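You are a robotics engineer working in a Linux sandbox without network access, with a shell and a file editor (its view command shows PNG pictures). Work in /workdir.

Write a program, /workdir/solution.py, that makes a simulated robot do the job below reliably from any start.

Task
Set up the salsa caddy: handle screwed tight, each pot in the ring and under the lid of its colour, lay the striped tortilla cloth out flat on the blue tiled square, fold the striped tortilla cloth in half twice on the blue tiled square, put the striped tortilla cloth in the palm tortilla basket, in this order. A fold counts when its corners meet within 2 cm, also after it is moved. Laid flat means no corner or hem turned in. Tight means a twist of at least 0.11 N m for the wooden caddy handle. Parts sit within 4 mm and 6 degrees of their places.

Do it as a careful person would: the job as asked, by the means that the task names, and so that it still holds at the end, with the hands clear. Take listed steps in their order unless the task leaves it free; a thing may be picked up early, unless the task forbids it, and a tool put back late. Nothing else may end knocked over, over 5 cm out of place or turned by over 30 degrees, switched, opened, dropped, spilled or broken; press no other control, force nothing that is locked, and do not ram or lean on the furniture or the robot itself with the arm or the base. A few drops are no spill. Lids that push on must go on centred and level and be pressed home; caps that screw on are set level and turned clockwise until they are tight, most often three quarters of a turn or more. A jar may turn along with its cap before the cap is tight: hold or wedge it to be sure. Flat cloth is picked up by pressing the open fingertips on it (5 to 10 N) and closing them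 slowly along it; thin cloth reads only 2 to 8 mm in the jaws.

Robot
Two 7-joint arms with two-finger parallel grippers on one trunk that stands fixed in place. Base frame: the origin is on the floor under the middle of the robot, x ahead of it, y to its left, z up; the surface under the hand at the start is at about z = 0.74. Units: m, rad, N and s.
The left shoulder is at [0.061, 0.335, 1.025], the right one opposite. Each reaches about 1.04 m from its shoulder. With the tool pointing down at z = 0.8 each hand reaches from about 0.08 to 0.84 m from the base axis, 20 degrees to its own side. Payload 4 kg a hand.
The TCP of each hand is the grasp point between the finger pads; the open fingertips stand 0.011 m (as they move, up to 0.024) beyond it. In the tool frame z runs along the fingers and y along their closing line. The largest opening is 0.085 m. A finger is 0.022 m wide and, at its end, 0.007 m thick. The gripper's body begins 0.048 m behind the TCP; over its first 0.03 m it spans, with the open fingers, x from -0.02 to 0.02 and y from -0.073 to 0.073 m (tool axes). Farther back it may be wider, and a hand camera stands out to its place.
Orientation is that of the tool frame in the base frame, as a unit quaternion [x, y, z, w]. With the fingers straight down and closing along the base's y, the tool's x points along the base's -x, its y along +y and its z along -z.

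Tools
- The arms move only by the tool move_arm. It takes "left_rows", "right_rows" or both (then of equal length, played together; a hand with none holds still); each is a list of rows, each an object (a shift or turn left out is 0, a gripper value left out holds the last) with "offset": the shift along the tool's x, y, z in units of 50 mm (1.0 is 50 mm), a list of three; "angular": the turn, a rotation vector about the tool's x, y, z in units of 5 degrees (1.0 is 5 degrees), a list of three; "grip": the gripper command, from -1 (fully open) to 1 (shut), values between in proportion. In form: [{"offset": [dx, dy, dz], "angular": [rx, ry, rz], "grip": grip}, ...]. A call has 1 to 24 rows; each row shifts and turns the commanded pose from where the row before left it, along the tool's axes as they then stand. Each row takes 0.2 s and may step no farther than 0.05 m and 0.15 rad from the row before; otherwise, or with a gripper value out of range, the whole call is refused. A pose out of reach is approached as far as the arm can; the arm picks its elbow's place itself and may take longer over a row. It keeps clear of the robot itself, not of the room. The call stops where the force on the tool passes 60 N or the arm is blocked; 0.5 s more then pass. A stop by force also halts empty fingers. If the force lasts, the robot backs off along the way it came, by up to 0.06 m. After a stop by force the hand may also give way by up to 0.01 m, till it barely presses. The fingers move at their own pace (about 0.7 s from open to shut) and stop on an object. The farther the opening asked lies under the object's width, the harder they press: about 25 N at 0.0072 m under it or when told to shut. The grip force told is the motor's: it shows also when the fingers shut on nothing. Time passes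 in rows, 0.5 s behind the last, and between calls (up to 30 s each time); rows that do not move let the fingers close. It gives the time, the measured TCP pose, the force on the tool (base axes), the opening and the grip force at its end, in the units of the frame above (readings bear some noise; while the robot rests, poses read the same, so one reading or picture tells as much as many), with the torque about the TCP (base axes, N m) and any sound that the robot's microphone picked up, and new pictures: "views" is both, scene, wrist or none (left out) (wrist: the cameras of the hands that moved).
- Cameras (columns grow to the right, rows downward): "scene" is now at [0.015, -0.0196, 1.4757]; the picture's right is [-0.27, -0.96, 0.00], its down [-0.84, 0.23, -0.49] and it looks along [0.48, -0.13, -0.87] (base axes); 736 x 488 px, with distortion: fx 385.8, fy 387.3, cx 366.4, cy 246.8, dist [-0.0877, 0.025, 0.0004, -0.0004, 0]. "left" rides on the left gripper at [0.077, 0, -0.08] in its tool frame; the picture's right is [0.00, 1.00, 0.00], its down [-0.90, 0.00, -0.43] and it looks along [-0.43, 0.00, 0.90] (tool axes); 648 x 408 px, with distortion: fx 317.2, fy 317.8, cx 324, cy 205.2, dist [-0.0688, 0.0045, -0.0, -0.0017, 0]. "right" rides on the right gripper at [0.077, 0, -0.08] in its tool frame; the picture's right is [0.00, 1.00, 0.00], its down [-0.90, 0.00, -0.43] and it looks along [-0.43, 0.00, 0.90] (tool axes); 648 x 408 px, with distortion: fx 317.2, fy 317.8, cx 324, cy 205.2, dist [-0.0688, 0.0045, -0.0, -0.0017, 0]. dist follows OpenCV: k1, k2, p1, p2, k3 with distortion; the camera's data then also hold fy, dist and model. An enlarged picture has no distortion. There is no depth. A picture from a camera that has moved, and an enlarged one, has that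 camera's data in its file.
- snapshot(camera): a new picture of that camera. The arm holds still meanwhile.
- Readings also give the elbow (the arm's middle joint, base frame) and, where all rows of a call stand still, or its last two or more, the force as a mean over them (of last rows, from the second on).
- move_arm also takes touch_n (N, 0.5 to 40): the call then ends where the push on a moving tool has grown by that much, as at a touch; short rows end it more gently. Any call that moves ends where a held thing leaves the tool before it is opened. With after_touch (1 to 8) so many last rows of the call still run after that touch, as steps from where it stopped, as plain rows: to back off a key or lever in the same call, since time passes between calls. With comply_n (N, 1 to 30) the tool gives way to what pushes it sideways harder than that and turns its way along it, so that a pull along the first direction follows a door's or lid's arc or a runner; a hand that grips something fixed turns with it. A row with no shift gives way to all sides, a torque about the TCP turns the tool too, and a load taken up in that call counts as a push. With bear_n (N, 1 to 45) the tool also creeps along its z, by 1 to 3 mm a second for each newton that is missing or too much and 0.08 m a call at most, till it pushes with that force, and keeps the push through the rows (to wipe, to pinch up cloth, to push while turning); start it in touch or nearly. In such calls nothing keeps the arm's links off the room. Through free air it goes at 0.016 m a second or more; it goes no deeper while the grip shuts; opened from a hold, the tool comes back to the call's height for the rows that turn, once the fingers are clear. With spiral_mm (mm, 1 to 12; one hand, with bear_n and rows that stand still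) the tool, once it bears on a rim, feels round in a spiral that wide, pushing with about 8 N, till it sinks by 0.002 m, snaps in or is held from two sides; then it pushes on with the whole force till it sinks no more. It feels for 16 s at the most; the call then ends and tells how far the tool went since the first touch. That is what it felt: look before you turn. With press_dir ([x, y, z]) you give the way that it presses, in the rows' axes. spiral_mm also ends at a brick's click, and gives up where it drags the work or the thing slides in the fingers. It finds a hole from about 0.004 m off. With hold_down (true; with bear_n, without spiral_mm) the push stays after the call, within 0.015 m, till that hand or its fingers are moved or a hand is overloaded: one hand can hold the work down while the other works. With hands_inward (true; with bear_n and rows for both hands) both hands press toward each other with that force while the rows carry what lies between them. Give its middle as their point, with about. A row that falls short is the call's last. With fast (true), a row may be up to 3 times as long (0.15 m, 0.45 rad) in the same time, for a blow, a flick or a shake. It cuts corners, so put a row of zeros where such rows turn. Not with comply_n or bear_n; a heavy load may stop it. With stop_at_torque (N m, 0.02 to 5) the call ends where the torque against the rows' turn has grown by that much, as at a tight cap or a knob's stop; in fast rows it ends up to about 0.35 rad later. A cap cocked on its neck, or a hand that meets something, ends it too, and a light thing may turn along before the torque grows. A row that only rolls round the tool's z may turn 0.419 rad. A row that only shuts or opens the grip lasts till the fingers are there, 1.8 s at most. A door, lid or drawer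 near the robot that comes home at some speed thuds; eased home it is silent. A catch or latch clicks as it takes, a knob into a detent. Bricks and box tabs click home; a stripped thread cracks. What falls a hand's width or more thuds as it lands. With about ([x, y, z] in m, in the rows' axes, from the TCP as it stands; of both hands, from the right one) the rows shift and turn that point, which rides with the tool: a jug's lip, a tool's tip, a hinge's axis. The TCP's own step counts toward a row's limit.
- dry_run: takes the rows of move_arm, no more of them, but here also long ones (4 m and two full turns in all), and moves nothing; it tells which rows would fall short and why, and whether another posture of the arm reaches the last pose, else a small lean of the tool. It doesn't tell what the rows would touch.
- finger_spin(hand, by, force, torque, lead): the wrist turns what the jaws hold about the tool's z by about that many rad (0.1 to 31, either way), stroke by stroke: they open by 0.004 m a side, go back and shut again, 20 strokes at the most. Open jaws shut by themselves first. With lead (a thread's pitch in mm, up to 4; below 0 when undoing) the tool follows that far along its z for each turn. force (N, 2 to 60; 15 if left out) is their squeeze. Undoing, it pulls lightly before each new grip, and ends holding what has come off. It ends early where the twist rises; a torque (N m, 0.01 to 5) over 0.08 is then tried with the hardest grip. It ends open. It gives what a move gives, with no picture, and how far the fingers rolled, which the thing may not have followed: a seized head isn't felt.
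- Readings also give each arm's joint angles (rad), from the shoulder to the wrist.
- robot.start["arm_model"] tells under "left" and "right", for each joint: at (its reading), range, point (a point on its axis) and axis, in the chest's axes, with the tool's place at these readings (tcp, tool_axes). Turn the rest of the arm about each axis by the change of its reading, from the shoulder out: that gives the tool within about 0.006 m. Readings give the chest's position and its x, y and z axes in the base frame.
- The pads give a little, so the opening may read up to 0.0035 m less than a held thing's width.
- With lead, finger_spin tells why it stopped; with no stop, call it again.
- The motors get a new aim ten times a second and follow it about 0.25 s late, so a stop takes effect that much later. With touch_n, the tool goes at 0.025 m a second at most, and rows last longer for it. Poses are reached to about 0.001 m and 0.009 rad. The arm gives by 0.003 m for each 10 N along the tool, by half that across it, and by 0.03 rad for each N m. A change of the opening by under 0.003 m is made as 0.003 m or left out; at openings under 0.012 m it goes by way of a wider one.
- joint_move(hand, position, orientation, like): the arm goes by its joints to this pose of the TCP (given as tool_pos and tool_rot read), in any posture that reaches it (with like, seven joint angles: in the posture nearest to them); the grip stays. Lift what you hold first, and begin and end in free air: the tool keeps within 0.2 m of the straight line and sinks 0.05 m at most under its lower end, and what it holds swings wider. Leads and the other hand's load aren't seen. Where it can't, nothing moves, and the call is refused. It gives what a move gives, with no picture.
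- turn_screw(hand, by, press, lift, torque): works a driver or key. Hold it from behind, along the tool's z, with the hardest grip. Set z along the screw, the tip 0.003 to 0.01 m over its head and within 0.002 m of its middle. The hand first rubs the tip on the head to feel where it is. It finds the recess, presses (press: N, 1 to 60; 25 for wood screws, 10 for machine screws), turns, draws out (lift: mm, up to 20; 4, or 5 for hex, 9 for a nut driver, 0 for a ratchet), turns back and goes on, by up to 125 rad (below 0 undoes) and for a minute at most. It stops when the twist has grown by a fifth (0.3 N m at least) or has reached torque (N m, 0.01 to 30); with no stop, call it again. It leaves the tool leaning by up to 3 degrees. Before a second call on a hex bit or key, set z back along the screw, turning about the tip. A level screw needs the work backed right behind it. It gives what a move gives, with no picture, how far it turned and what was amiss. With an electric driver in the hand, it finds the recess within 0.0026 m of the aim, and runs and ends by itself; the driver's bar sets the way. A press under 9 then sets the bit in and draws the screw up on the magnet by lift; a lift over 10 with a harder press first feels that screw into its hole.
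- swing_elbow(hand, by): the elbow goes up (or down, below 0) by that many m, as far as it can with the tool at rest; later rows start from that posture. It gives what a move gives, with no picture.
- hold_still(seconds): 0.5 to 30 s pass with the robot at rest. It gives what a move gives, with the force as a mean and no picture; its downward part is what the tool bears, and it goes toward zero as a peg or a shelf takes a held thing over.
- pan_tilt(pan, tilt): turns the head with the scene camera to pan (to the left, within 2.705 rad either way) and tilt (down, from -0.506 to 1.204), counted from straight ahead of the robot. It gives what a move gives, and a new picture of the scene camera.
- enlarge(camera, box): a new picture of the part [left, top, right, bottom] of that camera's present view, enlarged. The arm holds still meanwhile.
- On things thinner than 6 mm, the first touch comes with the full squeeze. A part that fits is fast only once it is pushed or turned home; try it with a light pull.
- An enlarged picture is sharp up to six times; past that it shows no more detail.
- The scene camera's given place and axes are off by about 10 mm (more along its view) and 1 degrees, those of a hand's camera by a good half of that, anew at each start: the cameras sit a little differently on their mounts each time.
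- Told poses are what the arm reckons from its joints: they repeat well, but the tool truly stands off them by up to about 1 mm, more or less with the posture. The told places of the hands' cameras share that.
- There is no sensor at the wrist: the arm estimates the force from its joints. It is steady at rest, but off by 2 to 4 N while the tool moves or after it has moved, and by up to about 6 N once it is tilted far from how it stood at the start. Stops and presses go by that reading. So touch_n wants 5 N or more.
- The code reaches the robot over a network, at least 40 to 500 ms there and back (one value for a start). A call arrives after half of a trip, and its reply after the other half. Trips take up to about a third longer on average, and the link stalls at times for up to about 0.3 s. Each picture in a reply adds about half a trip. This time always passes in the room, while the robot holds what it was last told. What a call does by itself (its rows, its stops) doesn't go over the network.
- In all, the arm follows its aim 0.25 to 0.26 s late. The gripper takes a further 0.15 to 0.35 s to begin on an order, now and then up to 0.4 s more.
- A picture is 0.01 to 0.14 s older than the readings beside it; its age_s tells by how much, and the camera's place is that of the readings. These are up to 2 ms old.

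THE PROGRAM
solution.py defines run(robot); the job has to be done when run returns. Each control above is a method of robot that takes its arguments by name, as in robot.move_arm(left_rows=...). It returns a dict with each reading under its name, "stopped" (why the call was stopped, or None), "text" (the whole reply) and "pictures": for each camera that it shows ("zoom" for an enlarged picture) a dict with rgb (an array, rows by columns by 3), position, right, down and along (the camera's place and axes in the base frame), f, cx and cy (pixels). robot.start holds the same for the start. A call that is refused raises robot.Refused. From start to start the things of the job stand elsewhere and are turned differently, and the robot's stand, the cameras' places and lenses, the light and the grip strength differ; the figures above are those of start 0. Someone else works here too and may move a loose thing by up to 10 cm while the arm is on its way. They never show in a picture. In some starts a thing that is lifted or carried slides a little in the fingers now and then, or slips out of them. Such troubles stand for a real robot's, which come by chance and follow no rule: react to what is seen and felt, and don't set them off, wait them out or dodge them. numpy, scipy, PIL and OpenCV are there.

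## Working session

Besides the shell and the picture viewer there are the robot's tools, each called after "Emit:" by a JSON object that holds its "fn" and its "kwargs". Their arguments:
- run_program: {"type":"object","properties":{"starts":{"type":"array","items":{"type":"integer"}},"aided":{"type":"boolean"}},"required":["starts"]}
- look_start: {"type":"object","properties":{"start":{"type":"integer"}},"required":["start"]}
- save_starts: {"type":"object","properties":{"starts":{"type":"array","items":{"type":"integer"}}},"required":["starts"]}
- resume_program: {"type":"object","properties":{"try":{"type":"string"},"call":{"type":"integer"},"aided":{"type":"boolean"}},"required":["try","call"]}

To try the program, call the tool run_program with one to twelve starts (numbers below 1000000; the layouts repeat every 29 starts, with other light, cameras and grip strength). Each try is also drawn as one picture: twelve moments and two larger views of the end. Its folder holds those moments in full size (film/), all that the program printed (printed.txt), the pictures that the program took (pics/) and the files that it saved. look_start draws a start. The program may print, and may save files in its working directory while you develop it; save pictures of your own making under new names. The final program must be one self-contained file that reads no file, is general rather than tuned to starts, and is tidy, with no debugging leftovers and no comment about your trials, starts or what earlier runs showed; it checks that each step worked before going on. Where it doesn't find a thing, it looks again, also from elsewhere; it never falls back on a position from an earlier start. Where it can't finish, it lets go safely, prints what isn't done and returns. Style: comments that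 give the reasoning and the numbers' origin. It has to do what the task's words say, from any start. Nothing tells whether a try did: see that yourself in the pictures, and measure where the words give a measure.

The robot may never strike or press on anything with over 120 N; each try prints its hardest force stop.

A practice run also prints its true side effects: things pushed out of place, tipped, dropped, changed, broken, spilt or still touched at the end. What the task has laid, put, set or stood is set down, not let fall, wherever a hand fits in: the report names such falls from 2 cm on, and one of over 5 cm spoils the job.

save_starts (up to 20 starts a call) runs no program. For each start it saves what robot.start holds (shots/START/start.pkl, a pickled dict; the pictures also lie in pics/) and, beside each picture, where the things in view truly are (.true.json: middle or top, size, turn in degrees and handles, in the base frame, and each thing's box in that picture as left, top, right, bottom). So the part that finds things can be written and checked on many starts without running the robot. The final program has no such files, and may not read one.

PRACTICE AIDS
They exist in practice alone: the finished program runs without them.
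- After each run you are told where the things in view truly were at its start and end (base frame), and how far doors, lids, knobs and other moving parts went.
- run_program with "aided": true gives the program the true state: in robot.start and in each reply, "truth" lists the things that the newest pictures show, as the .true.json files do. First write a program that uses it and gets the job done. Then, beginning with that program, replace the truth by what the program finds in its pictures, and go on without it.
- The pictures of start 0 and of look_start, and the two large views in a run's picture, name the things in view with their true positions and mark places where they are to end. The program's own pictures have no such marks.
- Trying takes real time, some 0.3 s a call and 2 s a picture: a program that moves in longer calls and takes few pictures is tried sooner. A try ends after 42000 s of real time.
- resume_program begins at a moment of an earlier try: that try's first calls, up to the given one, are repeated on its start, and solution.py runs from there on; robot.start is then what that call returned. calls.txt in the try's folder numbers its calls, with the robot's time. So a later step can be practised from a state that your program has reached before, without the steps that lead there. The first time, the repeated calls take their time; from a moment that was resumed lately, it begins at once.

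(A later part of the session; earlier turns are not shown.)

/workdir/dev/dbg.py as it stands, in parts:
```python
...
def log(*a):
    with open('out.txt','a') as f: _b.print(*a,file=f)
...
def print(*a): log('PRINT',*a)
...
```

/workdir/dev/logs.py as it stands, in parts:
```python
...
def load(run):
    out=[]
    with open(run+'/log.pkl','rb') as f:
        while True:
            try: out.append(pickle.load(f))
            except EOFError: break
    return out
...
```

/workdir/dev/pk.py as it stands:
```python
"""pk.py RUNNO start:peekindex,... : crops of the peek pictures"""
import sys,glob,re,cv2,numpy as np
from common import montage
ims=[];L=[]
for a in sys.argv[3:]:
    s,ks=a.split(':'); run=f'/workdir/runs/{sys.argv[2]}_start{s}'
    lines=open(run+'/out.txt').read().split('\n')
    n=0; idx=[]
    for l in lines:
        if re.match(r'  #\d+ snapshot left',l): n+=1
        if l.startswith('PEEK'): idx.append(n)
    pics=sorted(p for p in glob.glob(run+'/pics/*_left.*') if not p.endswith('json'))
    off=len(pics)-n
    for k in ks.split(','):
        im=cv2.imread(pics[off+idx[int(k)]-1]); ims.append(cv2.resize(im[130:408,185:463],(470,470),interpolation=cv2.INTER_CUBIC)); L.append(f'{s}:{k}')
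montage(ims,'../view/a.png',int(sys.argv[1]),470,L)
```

```bash
cd /workdir/dev && grep -av "^  #" ../runs/087_start130/out.txt | cut -c1-220; cat sh.sh; ls ../runs/087_start130/pics ../runs/087_start130/film
```

```text
NOTE board [(array([-0.0798, -0.3556]), array([0.0643, 0.1477]))] 0.0399
NOTE basket 0.2172 [0.3384 0.3584] 0.0349
NOTE look 1 open 0.98 sides [290. 291. 288. 290.] blunt [1. 3. 5. 5.] 0.98 [[143, 164, 1], [143, -127, 1], [-144, -138, 6], [-149, 159, 1]]
NOTE pair [0.4111 0.0444 0.0032 0.2385 0.004  0.    ] (0, 0) 0.015
NOTE pinch [0.0017, 0.0017] [45.3, 44.9]
NOTE lifted [0.0017, 0.0017]
PEEK [[-243, 165, 38], [-256, -125, 38], [-269, -135, 43], [-249, 156, 42]]
NOTE act F1
NOTE look 2 open 0.50 sides [147. 295. 146. 292.] blunt [1. 5. 4. 1.] 0.51 [[-94, 165, 1], [-92, -129, 1], [-90, -135, 5], [-94, 156, 2]]
NOTE pair [0.403  0.0454 1.568  0.0945 0.004  0.    ] (3.141592653589793, 0) 0.0115
NOTE pinch [0.0041, 0.0041] [8.9, 8.8]
NOTE lifted [0.002, 0.0017]
PEEK [[-237, 106, 27], [-257, 74, 42], [-270, 86, 46], [-240, 92, 37]]
NOTE act F2
NOTE look 3 open 0.27 sides [149. 179. 157. 138.] blunt [ 4.  4. 20.  9.] 0.26 [[-78, 116, 1], [-50, 81, 2], [-85, 86, 9], [-64, 111, 1]]
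Traceback (most recent call last):
  File "solution.py", line 1873, in run
    c=ClothJob(rig,sq,np.array(TRUTH['stone caddy base']['centre'][:2])); c.do(); log('NOTE DONE')
                                                                          ~~~~^^
  File "solution.py", line 1736, in do
    raise Trouble(f"the cloth does not lie true after {folds} folds")
<run_path>.Trouble: the cloth does not lie true after 2 folds

NOTE act END 45
# sh.sh RUNNO START peeks looks
grep -E "^(NOTE|PRINT|Trace|PEEK|ST|[A-Za-z]*Error)" ../runs/$1_start$2/out.txt | grep -v -E "basket|board|NOTE pair"| cut -c1-200; python3 pk.py 4 $1 $2:$3; cp ../view/a.png ../view/b.png;  python3 lk.py 4 470 $1 $2:$4; python3 -c "
import cv2,numpy as np
a=cv2.imread('../view/a.png');b=cv2.imread('../view/b.png');cv2.imwrite('../view/a.png',cv2.resize(np.vstack([b,a]),None,fx=.7,fy=.7,interpolation=cv2.INTER_AREA))"; date
../runs/087_start130/film:
00_0s.png
01_21s.png
02_39s.png
03_59s.png
04_85s.png
05_114s.png
06_129s.png
07_168s.png
08_200s.png
09_231s.png
10_271s.png
11_313s.png

../runs/087_start130/pics:
121_zoom.json
121_zoom.png
122_scene.json
122_scene.png
124_zoom.json
124_zoom.png
126_zoom.json
126_zoom.png
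127_zoom.json
127_zoom.png
136_left.json
136_left.png
145_zoom.json
145_zoom.png
156_left.json
156_left.png
166_zoom.json
166_zoom.png
```

```bash
cd /workdir/dev && grep -a -A16 "NOTE pair \[0.403" ../runs/087_start130/out.txt | cut -c1-520; python3 - <<'E'
import cv2,numpy as np
R='/workdir/runs/087_start130/'
a=[cv2.resize(cv2.imread(R+f),(648,408)) for f in ('pics/136_left.png','pics/145_zoom.png','pics/156_left.png','pics/166_zoom.png','film/10_271s.png','film/11_313s.png')]
cv2.imwrite('/workdir/view/a.png',np.vstack([np.hstack(a[:2]),np.hstack(a[2:4]),np.hstack(a[4:])]))
E
```

```text
NOTE pair [0.403  0.0454 1.568  0.0945 0.004  0.    ] (3.141592653589793, 0) 0.0115
  #22 move_arm t=267.3 real=937  l[24] p=[0.3113, 0.044, 0.9393] F=[-0.5, -0.3, -0.8] Mz=0.12 o=0.0394 g=0.0 q7=-1.236 e=[0.1391, 0.268, 1.4341] r[24] p=[0.4965, 0.046, 0.9387] F=[-1.0, 1.2, -3.4] Mz=0.1 o=0.0394 g=0.1 q7=-0.841 e=[0.3511, -0.1928, 1.2959]  
  #23 move_arm t=269.7 real=942  l[8] p=[0.3481, 0.044, 0.7671] F=[0.1, -0.8, -0.1] Mz=0.05 o=0.0394 g=0.0 q7=-2.405 e=[0.154, 0.0869, 1.3551] r[8] p=[0.4598, 0.0465, 0.7673] F=[-0.3, -0.7, 0.1] Mz=-0.04 o=0.0394 g=0.0 q7=-0.815 e=[0.4059, -0.1789, 1.211]  
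  #24 move_arm t=271.1 real=951 {'bear_n': 16} l[4] p=[0.3509, 0.0442, 0.7653] F=[-1.3, -0.8, 12.9] Mz=0.08 o=0.0405 g=2.5 q7=-2.468 e=[0.149, 0.081, 1.352] r[4] p=[0.4593, 0.0469, 0.7655] F=[1.6, -3.2, 16.6] Mz=-0.01 o=0.0405 g=2.7 q7=-0.822 e=[0.4038, -0.1779, 1.2131]  
  #25 move_arm t=272.6 real=958 {'bear_n': 16} l[4] p=[0.3511, 0.0443, 0.7652] F=[-2.5, -0.7, 15.7] Mz=0.08 o=0.0405 g=3.0 q7=-2.473 e=[0.149, 0.081, 1.352] r[4] p=[0.4593, 0.0469, 0.7655] F=[1.6, -3.1, 16.6] Mz=0.0 o=0.0405 g=2.7 q7=-0.822 e=[0.4038, -0.1779, 1.2131]  
  #26 move_arm t=275.6 real=984 {'bear_n': 16} l[12] p=[0.3501, 0.0439, 0.7673] F=[3.0, -1.3, 17.4] Mz=0.09 o=0.0041 g=8.9 q7=-2.539 e=[0.1391, 0.076, 1.3511] r[12] p=[0.4573, 0.0476, 0.7672] F=[-0.6, 0.5, 19.4] Mz=-0.04 o=0.0041 g=8.8 q7=-0.812 e=[0.405, -0.1771, 1.2109]  
NOTE pinch [0.0041, 0.0041] [8.9, 8.8]
  #27 move_arm t=282.0 real=1034  l[24] p=[0.2533, 0.0857, 0.9308] F=[2.2, -2.9, 1.1] Mz=0.1 o=0.002 g=44.4 q7=0.541 e=[0.0491, 0.344, 1.4451] r[24] p=[0.333, 0.0092, 0.9258] F=[-2.5, 3.7, 0.0] Mz=0.06 o=0.0017 g=45.0 q7=-1.473 e=[0.2898, -0.2401, 1.366]  
  #28 move_arm t=284.9 real=1055  l[11] p=[0.1782, 0.0994, 0.9307] F=[0.8, -4.9, -0.3] Mz=-0.03 o=0.002 g=45.0 q7=1.59 e=[0.1249, 0.301, 1.44] r[11] p=[0.1787, -0.0125, 0.9251] F=[-0.7, 4.9, -0.1] Mz=-0.06 o=0.0017 g=44.8 q7=-1.859 e=[0.1778, -0.2911, 1.427]  
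  #29 move_arm t=286.1 real=1064  l[3] p=[0.1775, 0.0993, 0.9307] F=[0.7, -5.3, -0.1] Mz=-0.06 o=0.002 g=45.1 q7=1.588 e=[0.1249, 0.301, 1.44] r[3] p=[0.1787, -0.0125, 0.925] F=[-0.8, 4.7, -0.1] Mz=-0.07 o=0.0017 g=45.3 q7=-1.859 e=[0.179, -0.291, 1.427]  
NOTE lifted [0.002, 0.0017]
  #30 snapshot left
PEEK [[-237, 106, 27], [-257, 74, 42], [-270, 86, 46], [-240, 92, 37]]
  #31 move_arm t=291.8 real=1111  l[24] p=[0.3666, 0.0988, 0.7783] F=[-1.3, -2.1, 0.8] Mz=0.12 o=0.002 g=44.2 q7=1.892 e=[0.339, 0.2209, 1.3199] r[24] p=[0.367, -0.0113, 0.779] F=[-2.1, 4.4, -1.4] Mz=0.06 o=0.0017 g=45.1 q7=-1.693 e=[0.354, -0.2279, 1.308]  
  #32 move_arm t=294.4 real=1132  l[10] p=[0.4638, 0.0984, 0.773] F=[0.0, -4.6, -0.8] Mz=-0.03 o=0.002 g=45.1 q7=1.772 e=[0.3761, 0.214, 1.277] r[10] p=[0.4625, -0.0106, 0.7744] F=[-0.8, 4.3, 0.4] Mz=0.06 o=0.0017 g=45.0 q7=-1.761 e=[0.385, -0.212, 1.2651]  
  #33 move_arm t=296.2 real=1143  l[4] p=[0.4637, 0.0994, 0.7731] F=[0.4, -0.4, -2.0] Mz=-0.05 o=0.0221 g=0.2 q7=1.773 e=[0.3761, 0.214, 1.277] r[4] p=[0.4619, -0.0109, 0.7741] F=[-1.1, -0.1, -0.6] Mz=-0.1 o=0.0218 g=0.1 q7=-1.759 e=[0.3849, -0.213, 1.265]  
  #34 move_arm t=297.1 real=1147  l[1] p=[0.4639, 0.0986, 0.7857] F=[0.7, -1.4, -1.3] Mz=-0.14 o=0.0221 g=0.0 q7=1.768 e=[0.369, 0.2109, 1.284] r[1] p=[0.4642, -0.0099, 0.7858] F=[1.1, -0.2, 1.0] Mz=-0.12 o=0.0218 g=0.0 q7=-1.737 e=[0.3872, -0.2311, 1.2699]  
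```

View /workdir/view/a.png

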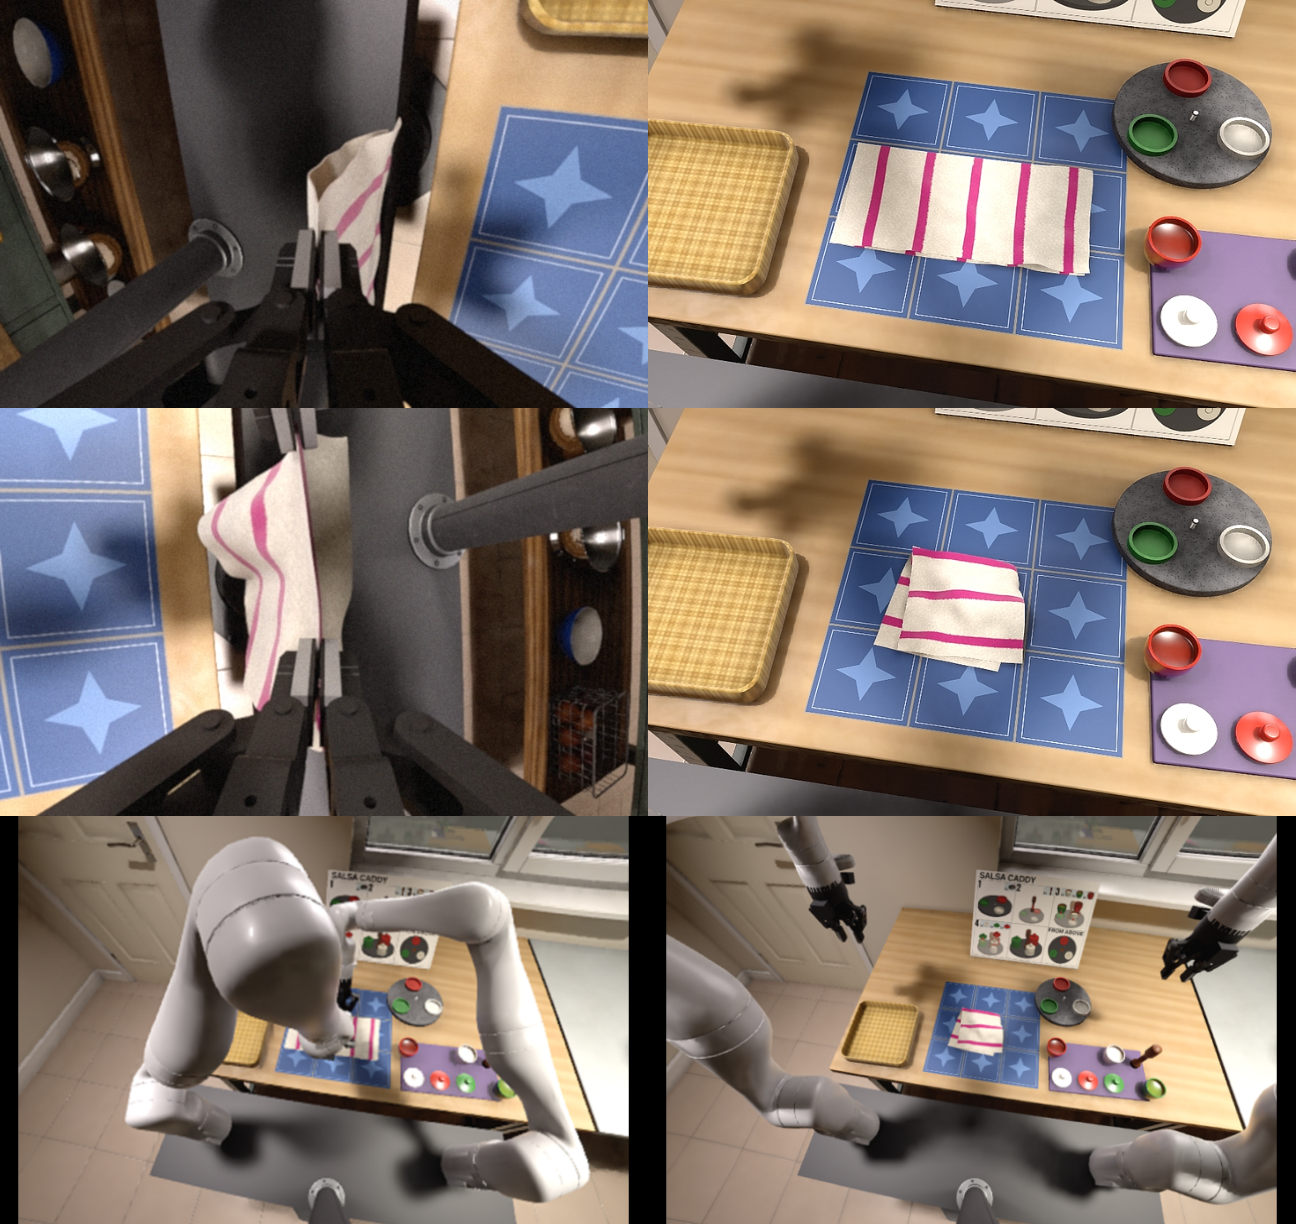

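```bash
cd /workdir/dev && grep -ah "NOTE pinch" ../runs/0[5-8]*/out.txt | python3 -c "
import sys,re
n=0
for l in sys.stdin:
    a=eval('['+l[11:].replace('] [','],[')+']'); n+=1
    if len(a)>1 and min(a[1])<30: print(l.strip())
print(n)"; cat > ln.py <<'E'
import sys,pickle,numpy as np
from scipy.spatial.transform import Rotation as R
np.set_printoptions(precision=3,suppress=True)
a,b=int(sys.argv[2]),int(sys.argv[3])
with open('/workdir/runs/%s/log.pkl'%sys.argv[1],'rb') as h:
    while True:
        try: n,name,r=pickle.load(h)
        except Exception: break
        if a<=n<=b and name=='move_arm':
            M={k:R.from_quat(r[k+'_tool_rot']).as_matrix() for k in ('left','right')}
            T={k:np.array(r[k+'_tool_pos'])+.024*M[k][:,2] for k in M}
            d=T['left']-T['right']; L=np.linalg.norm(d); d/=L
            print(n,'tips %.4f'%L,T['left'],T['right'],'lean',*['%.2f'%np.arcsin(M[k][:,2]@d) for k in M],'twist',*['%.2f'%np.arcsin(M[k][:,1]@d) for k in M],'tilt',*['%.2f'%np.arcsin(M[k][2,1]) for k in M],r['left_ft_force'],r['right_ft_force'])
E
python3 ln.py 087_start130 22 33; python3 ln.py 085_start130 5 20
```

```text
22 tips 0.1763 [0.316 0.044 0.916] [0.492 0.046 0.915] lean -0.20 0.17 twist 0.01 0.02 tilt 0.00 -0.00 [-0.5, -0.3, -0.8] [-1.0, 1.2, -3.4]
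23 tips 0.0942 [0.357 0.044 0.745] [0.452 0.047 0.745] lean -0.40 0.35 twist 0.03 0.04 tilt 0.00 -0.01 [0.1, -0.8, -0.1] [-0.3, -0.7, 0.1]
24 tips 0.0911 [0.36  0.044 0.743] [0.451 0.047 0.743] lean -0.40 0.34 twist 0.03 0.04 tilt 0.01 -0.00 [-1.3, -0.8, 12.9] [1.6, -3.2, 16.6]
25 tips 0.0909 [0.36  0.044 0.743] [0.451 0.047 0.743] lean -0.40 0.34 twist 0.04 0.04 tilt 0.01 -0.00 [-2.5, -0.7, 15.7] [1.6, -3.1, 16.6]
26 tips 0.0894 [0.36  0.044 0.745] [0.449 0.048 0.745] lean -0.42 0.34 twist 0.04 0.05 tilt 0.01 -0.01 [3.0, -1.3, 17.4] [-0.6, 0.5, 19.4]
27 tips 0.0932 [0.257 0.076 0.909] [0.324 0.012 0.904] lean -0.43 0.31 twist 0.03 -0.05 tilt 0.19 0.19 [2.2, -2.9, 1.1] [-2.5, 3.7, 0.0]
28 tips 0.0941 [0.169 0.09  0.91 ] [ 0.169 -0.003  0.905] lean -0.44 0.33 twist 0.10 -0.05 tilt 0.40 0.40 [0.8, -4.9, -0.3] [-0.7, 4.9, -0.1]
29 tips 0.0940 [0.168 0.09  0.91 ] [ 0.169 -0.004  0.905] lean -0.43 0.33 twist 0.11 -0.04 tilt 0.40 0.40 [0.7, -5.3, -0.1] [-0.8, 4.7, -0.1]
31 tips 0.0939 [0.357 0.09  0.758] [ 0.358 -0.004  0.758] lean -0.35 0.34 twist 0.08 -0.06 tilt 0.40 0.39 [-1.3, -2.1, 0.8] [-2.1, 4.4, -1.4]
32 tips 0.0943 [0.455 0.091 0.752] [ 0.453 -0.004  0.753] lean -0.33 0.29 twist 0.06 -0.08 tilt 0.39 0.39 [0.0, -4.6, -0.8] [-0.8, 4.3, 0.4]
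33 tips 0.0956 [0.454 0.092 0.752] [ 0.453 -0.004  0.753] lean -0.34 0.29 twist 0.05 -0.08 tilt 0.39 0.39 [0.4, -0.4, -2.0] [-1.1, -0.1, -0.6]
7 tips 0.0911 [0.417 0.078 0.746] [ 0.419 -0.013  0.742] lean -0.34 0.21 twist -0.03 0.03 tilt -0.01 -0.00 [1.3, -1.1, -1.2] [0.4, 1.4, 0.3]
8 tips 0.0858 [0.418 0.075 0.742] [ 0.419 -0.01   0.742] lean -0.31 0.24 twist -0.02 0.02 tilt -0.01 0.00 [-1.9, 2.0, 16.6] [-2.2, -5.3, 15.2]
9 tips 0.0858 [0.418 0.075 0.742] [ 0.419 -0.01   0.742] lean -0.31 0.24 twist -0.02 0.02 tilt -0.01 0.00 [-2.0, 1.9, 16.7] [-2.3, -5.3, 15.1]
10 tips 0.0853 [0.418 0.077 0.744] [ 0.418 -0.009  0.743] lean -0.31 0.25 twist -0.02 0.02 tilt 0.00 -0.01 [-2.2, -1.9, 17.0] [-4.5, -1.3, 17.2]
12 tips 0.0900 [0.169 0.089 0.907] [ 0.17  -0.001  0.906] lean -0.30 0.24 twist -0.07 -0.03 tilt -0.39 0.40 [0.4, -5.3, 0.2] [0.7, 4.6, -2.0]
13 tips 0.0900 [0.169 0.089 0.907] [ 0.17  -0.001  0.906] lean -0.30 0.24 twist -0.07 -0.03 tilt -0.40 0.40 [0.9, -4.8, 0.2] [0.8, 4.4, -2.1]
15 tips 0.0901 [0.358 0.09  0.758] [ 0.357 -0.     0.757] lean -0.28 0.20 twist -0.05 -0.05 tilt -0.40 0.40 [1.3, -5.0, 2.3] [-0.1, 3.8, -2.3]
16 tips 0.0903 [0.453 0.09  0.753] [ 0.452 -0.     0.751] lean -0.27 0.17 twist -0.04 -0.04 tilt -0.40 0.40 [-2.1, -5.5, 1.0] [-2.3, 2.4, -0.2]
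17 tips 0.0927 [0.453 0.091 0.752] [ 0.453 -0.002  0.751] lean -0.25 0.17 twist -0.05 -0.04 tilt -0.40 0.40 [-1.8, -0.9, 3.0] [-1.0, 0.4, -0.9]
18 tips 0.0896 [0.456 0.089 0.765] [ 0.454 -0.     0.765] lean -0.25 0.24 twist -0.03 -0.07 tilt -0.40 0.40 [-0.7, -0.4, 0.5] [-0.5, 1.6, -0.2]
19 tips 0.0913 [0.454 0.09  0.9  ] [ 0.454 -0.001  0.9  ] lean -0.28 0.24 twist -0.06 -0.04 tilt -0.39 0.39 [1.1, -0.3, 1.3] [-2.1, 0.5, -0.9]
20 tips 0.2600 [0.455 0.174 0.94 ] [ 0.456 -0.086  0.94 ] lean -0.01 0.01 twist -0.00 0.00 tilt -0.40 0.40 [-2.0, 0.1, -0.3] [0.8, 0.1, -0.6]<string>:1: SyntaxWarning: 'float' object is not subscriptable; perhaps you missed a comma?
Traceback (most recent call last):
  File "<string>", line 5, in <module>
    a=eval('['+l[11:].replace('] [','],[')+']'); n+=1
  File "<string>", line 1, in <module>
TypeError: 'float' object is not subscriptable
```

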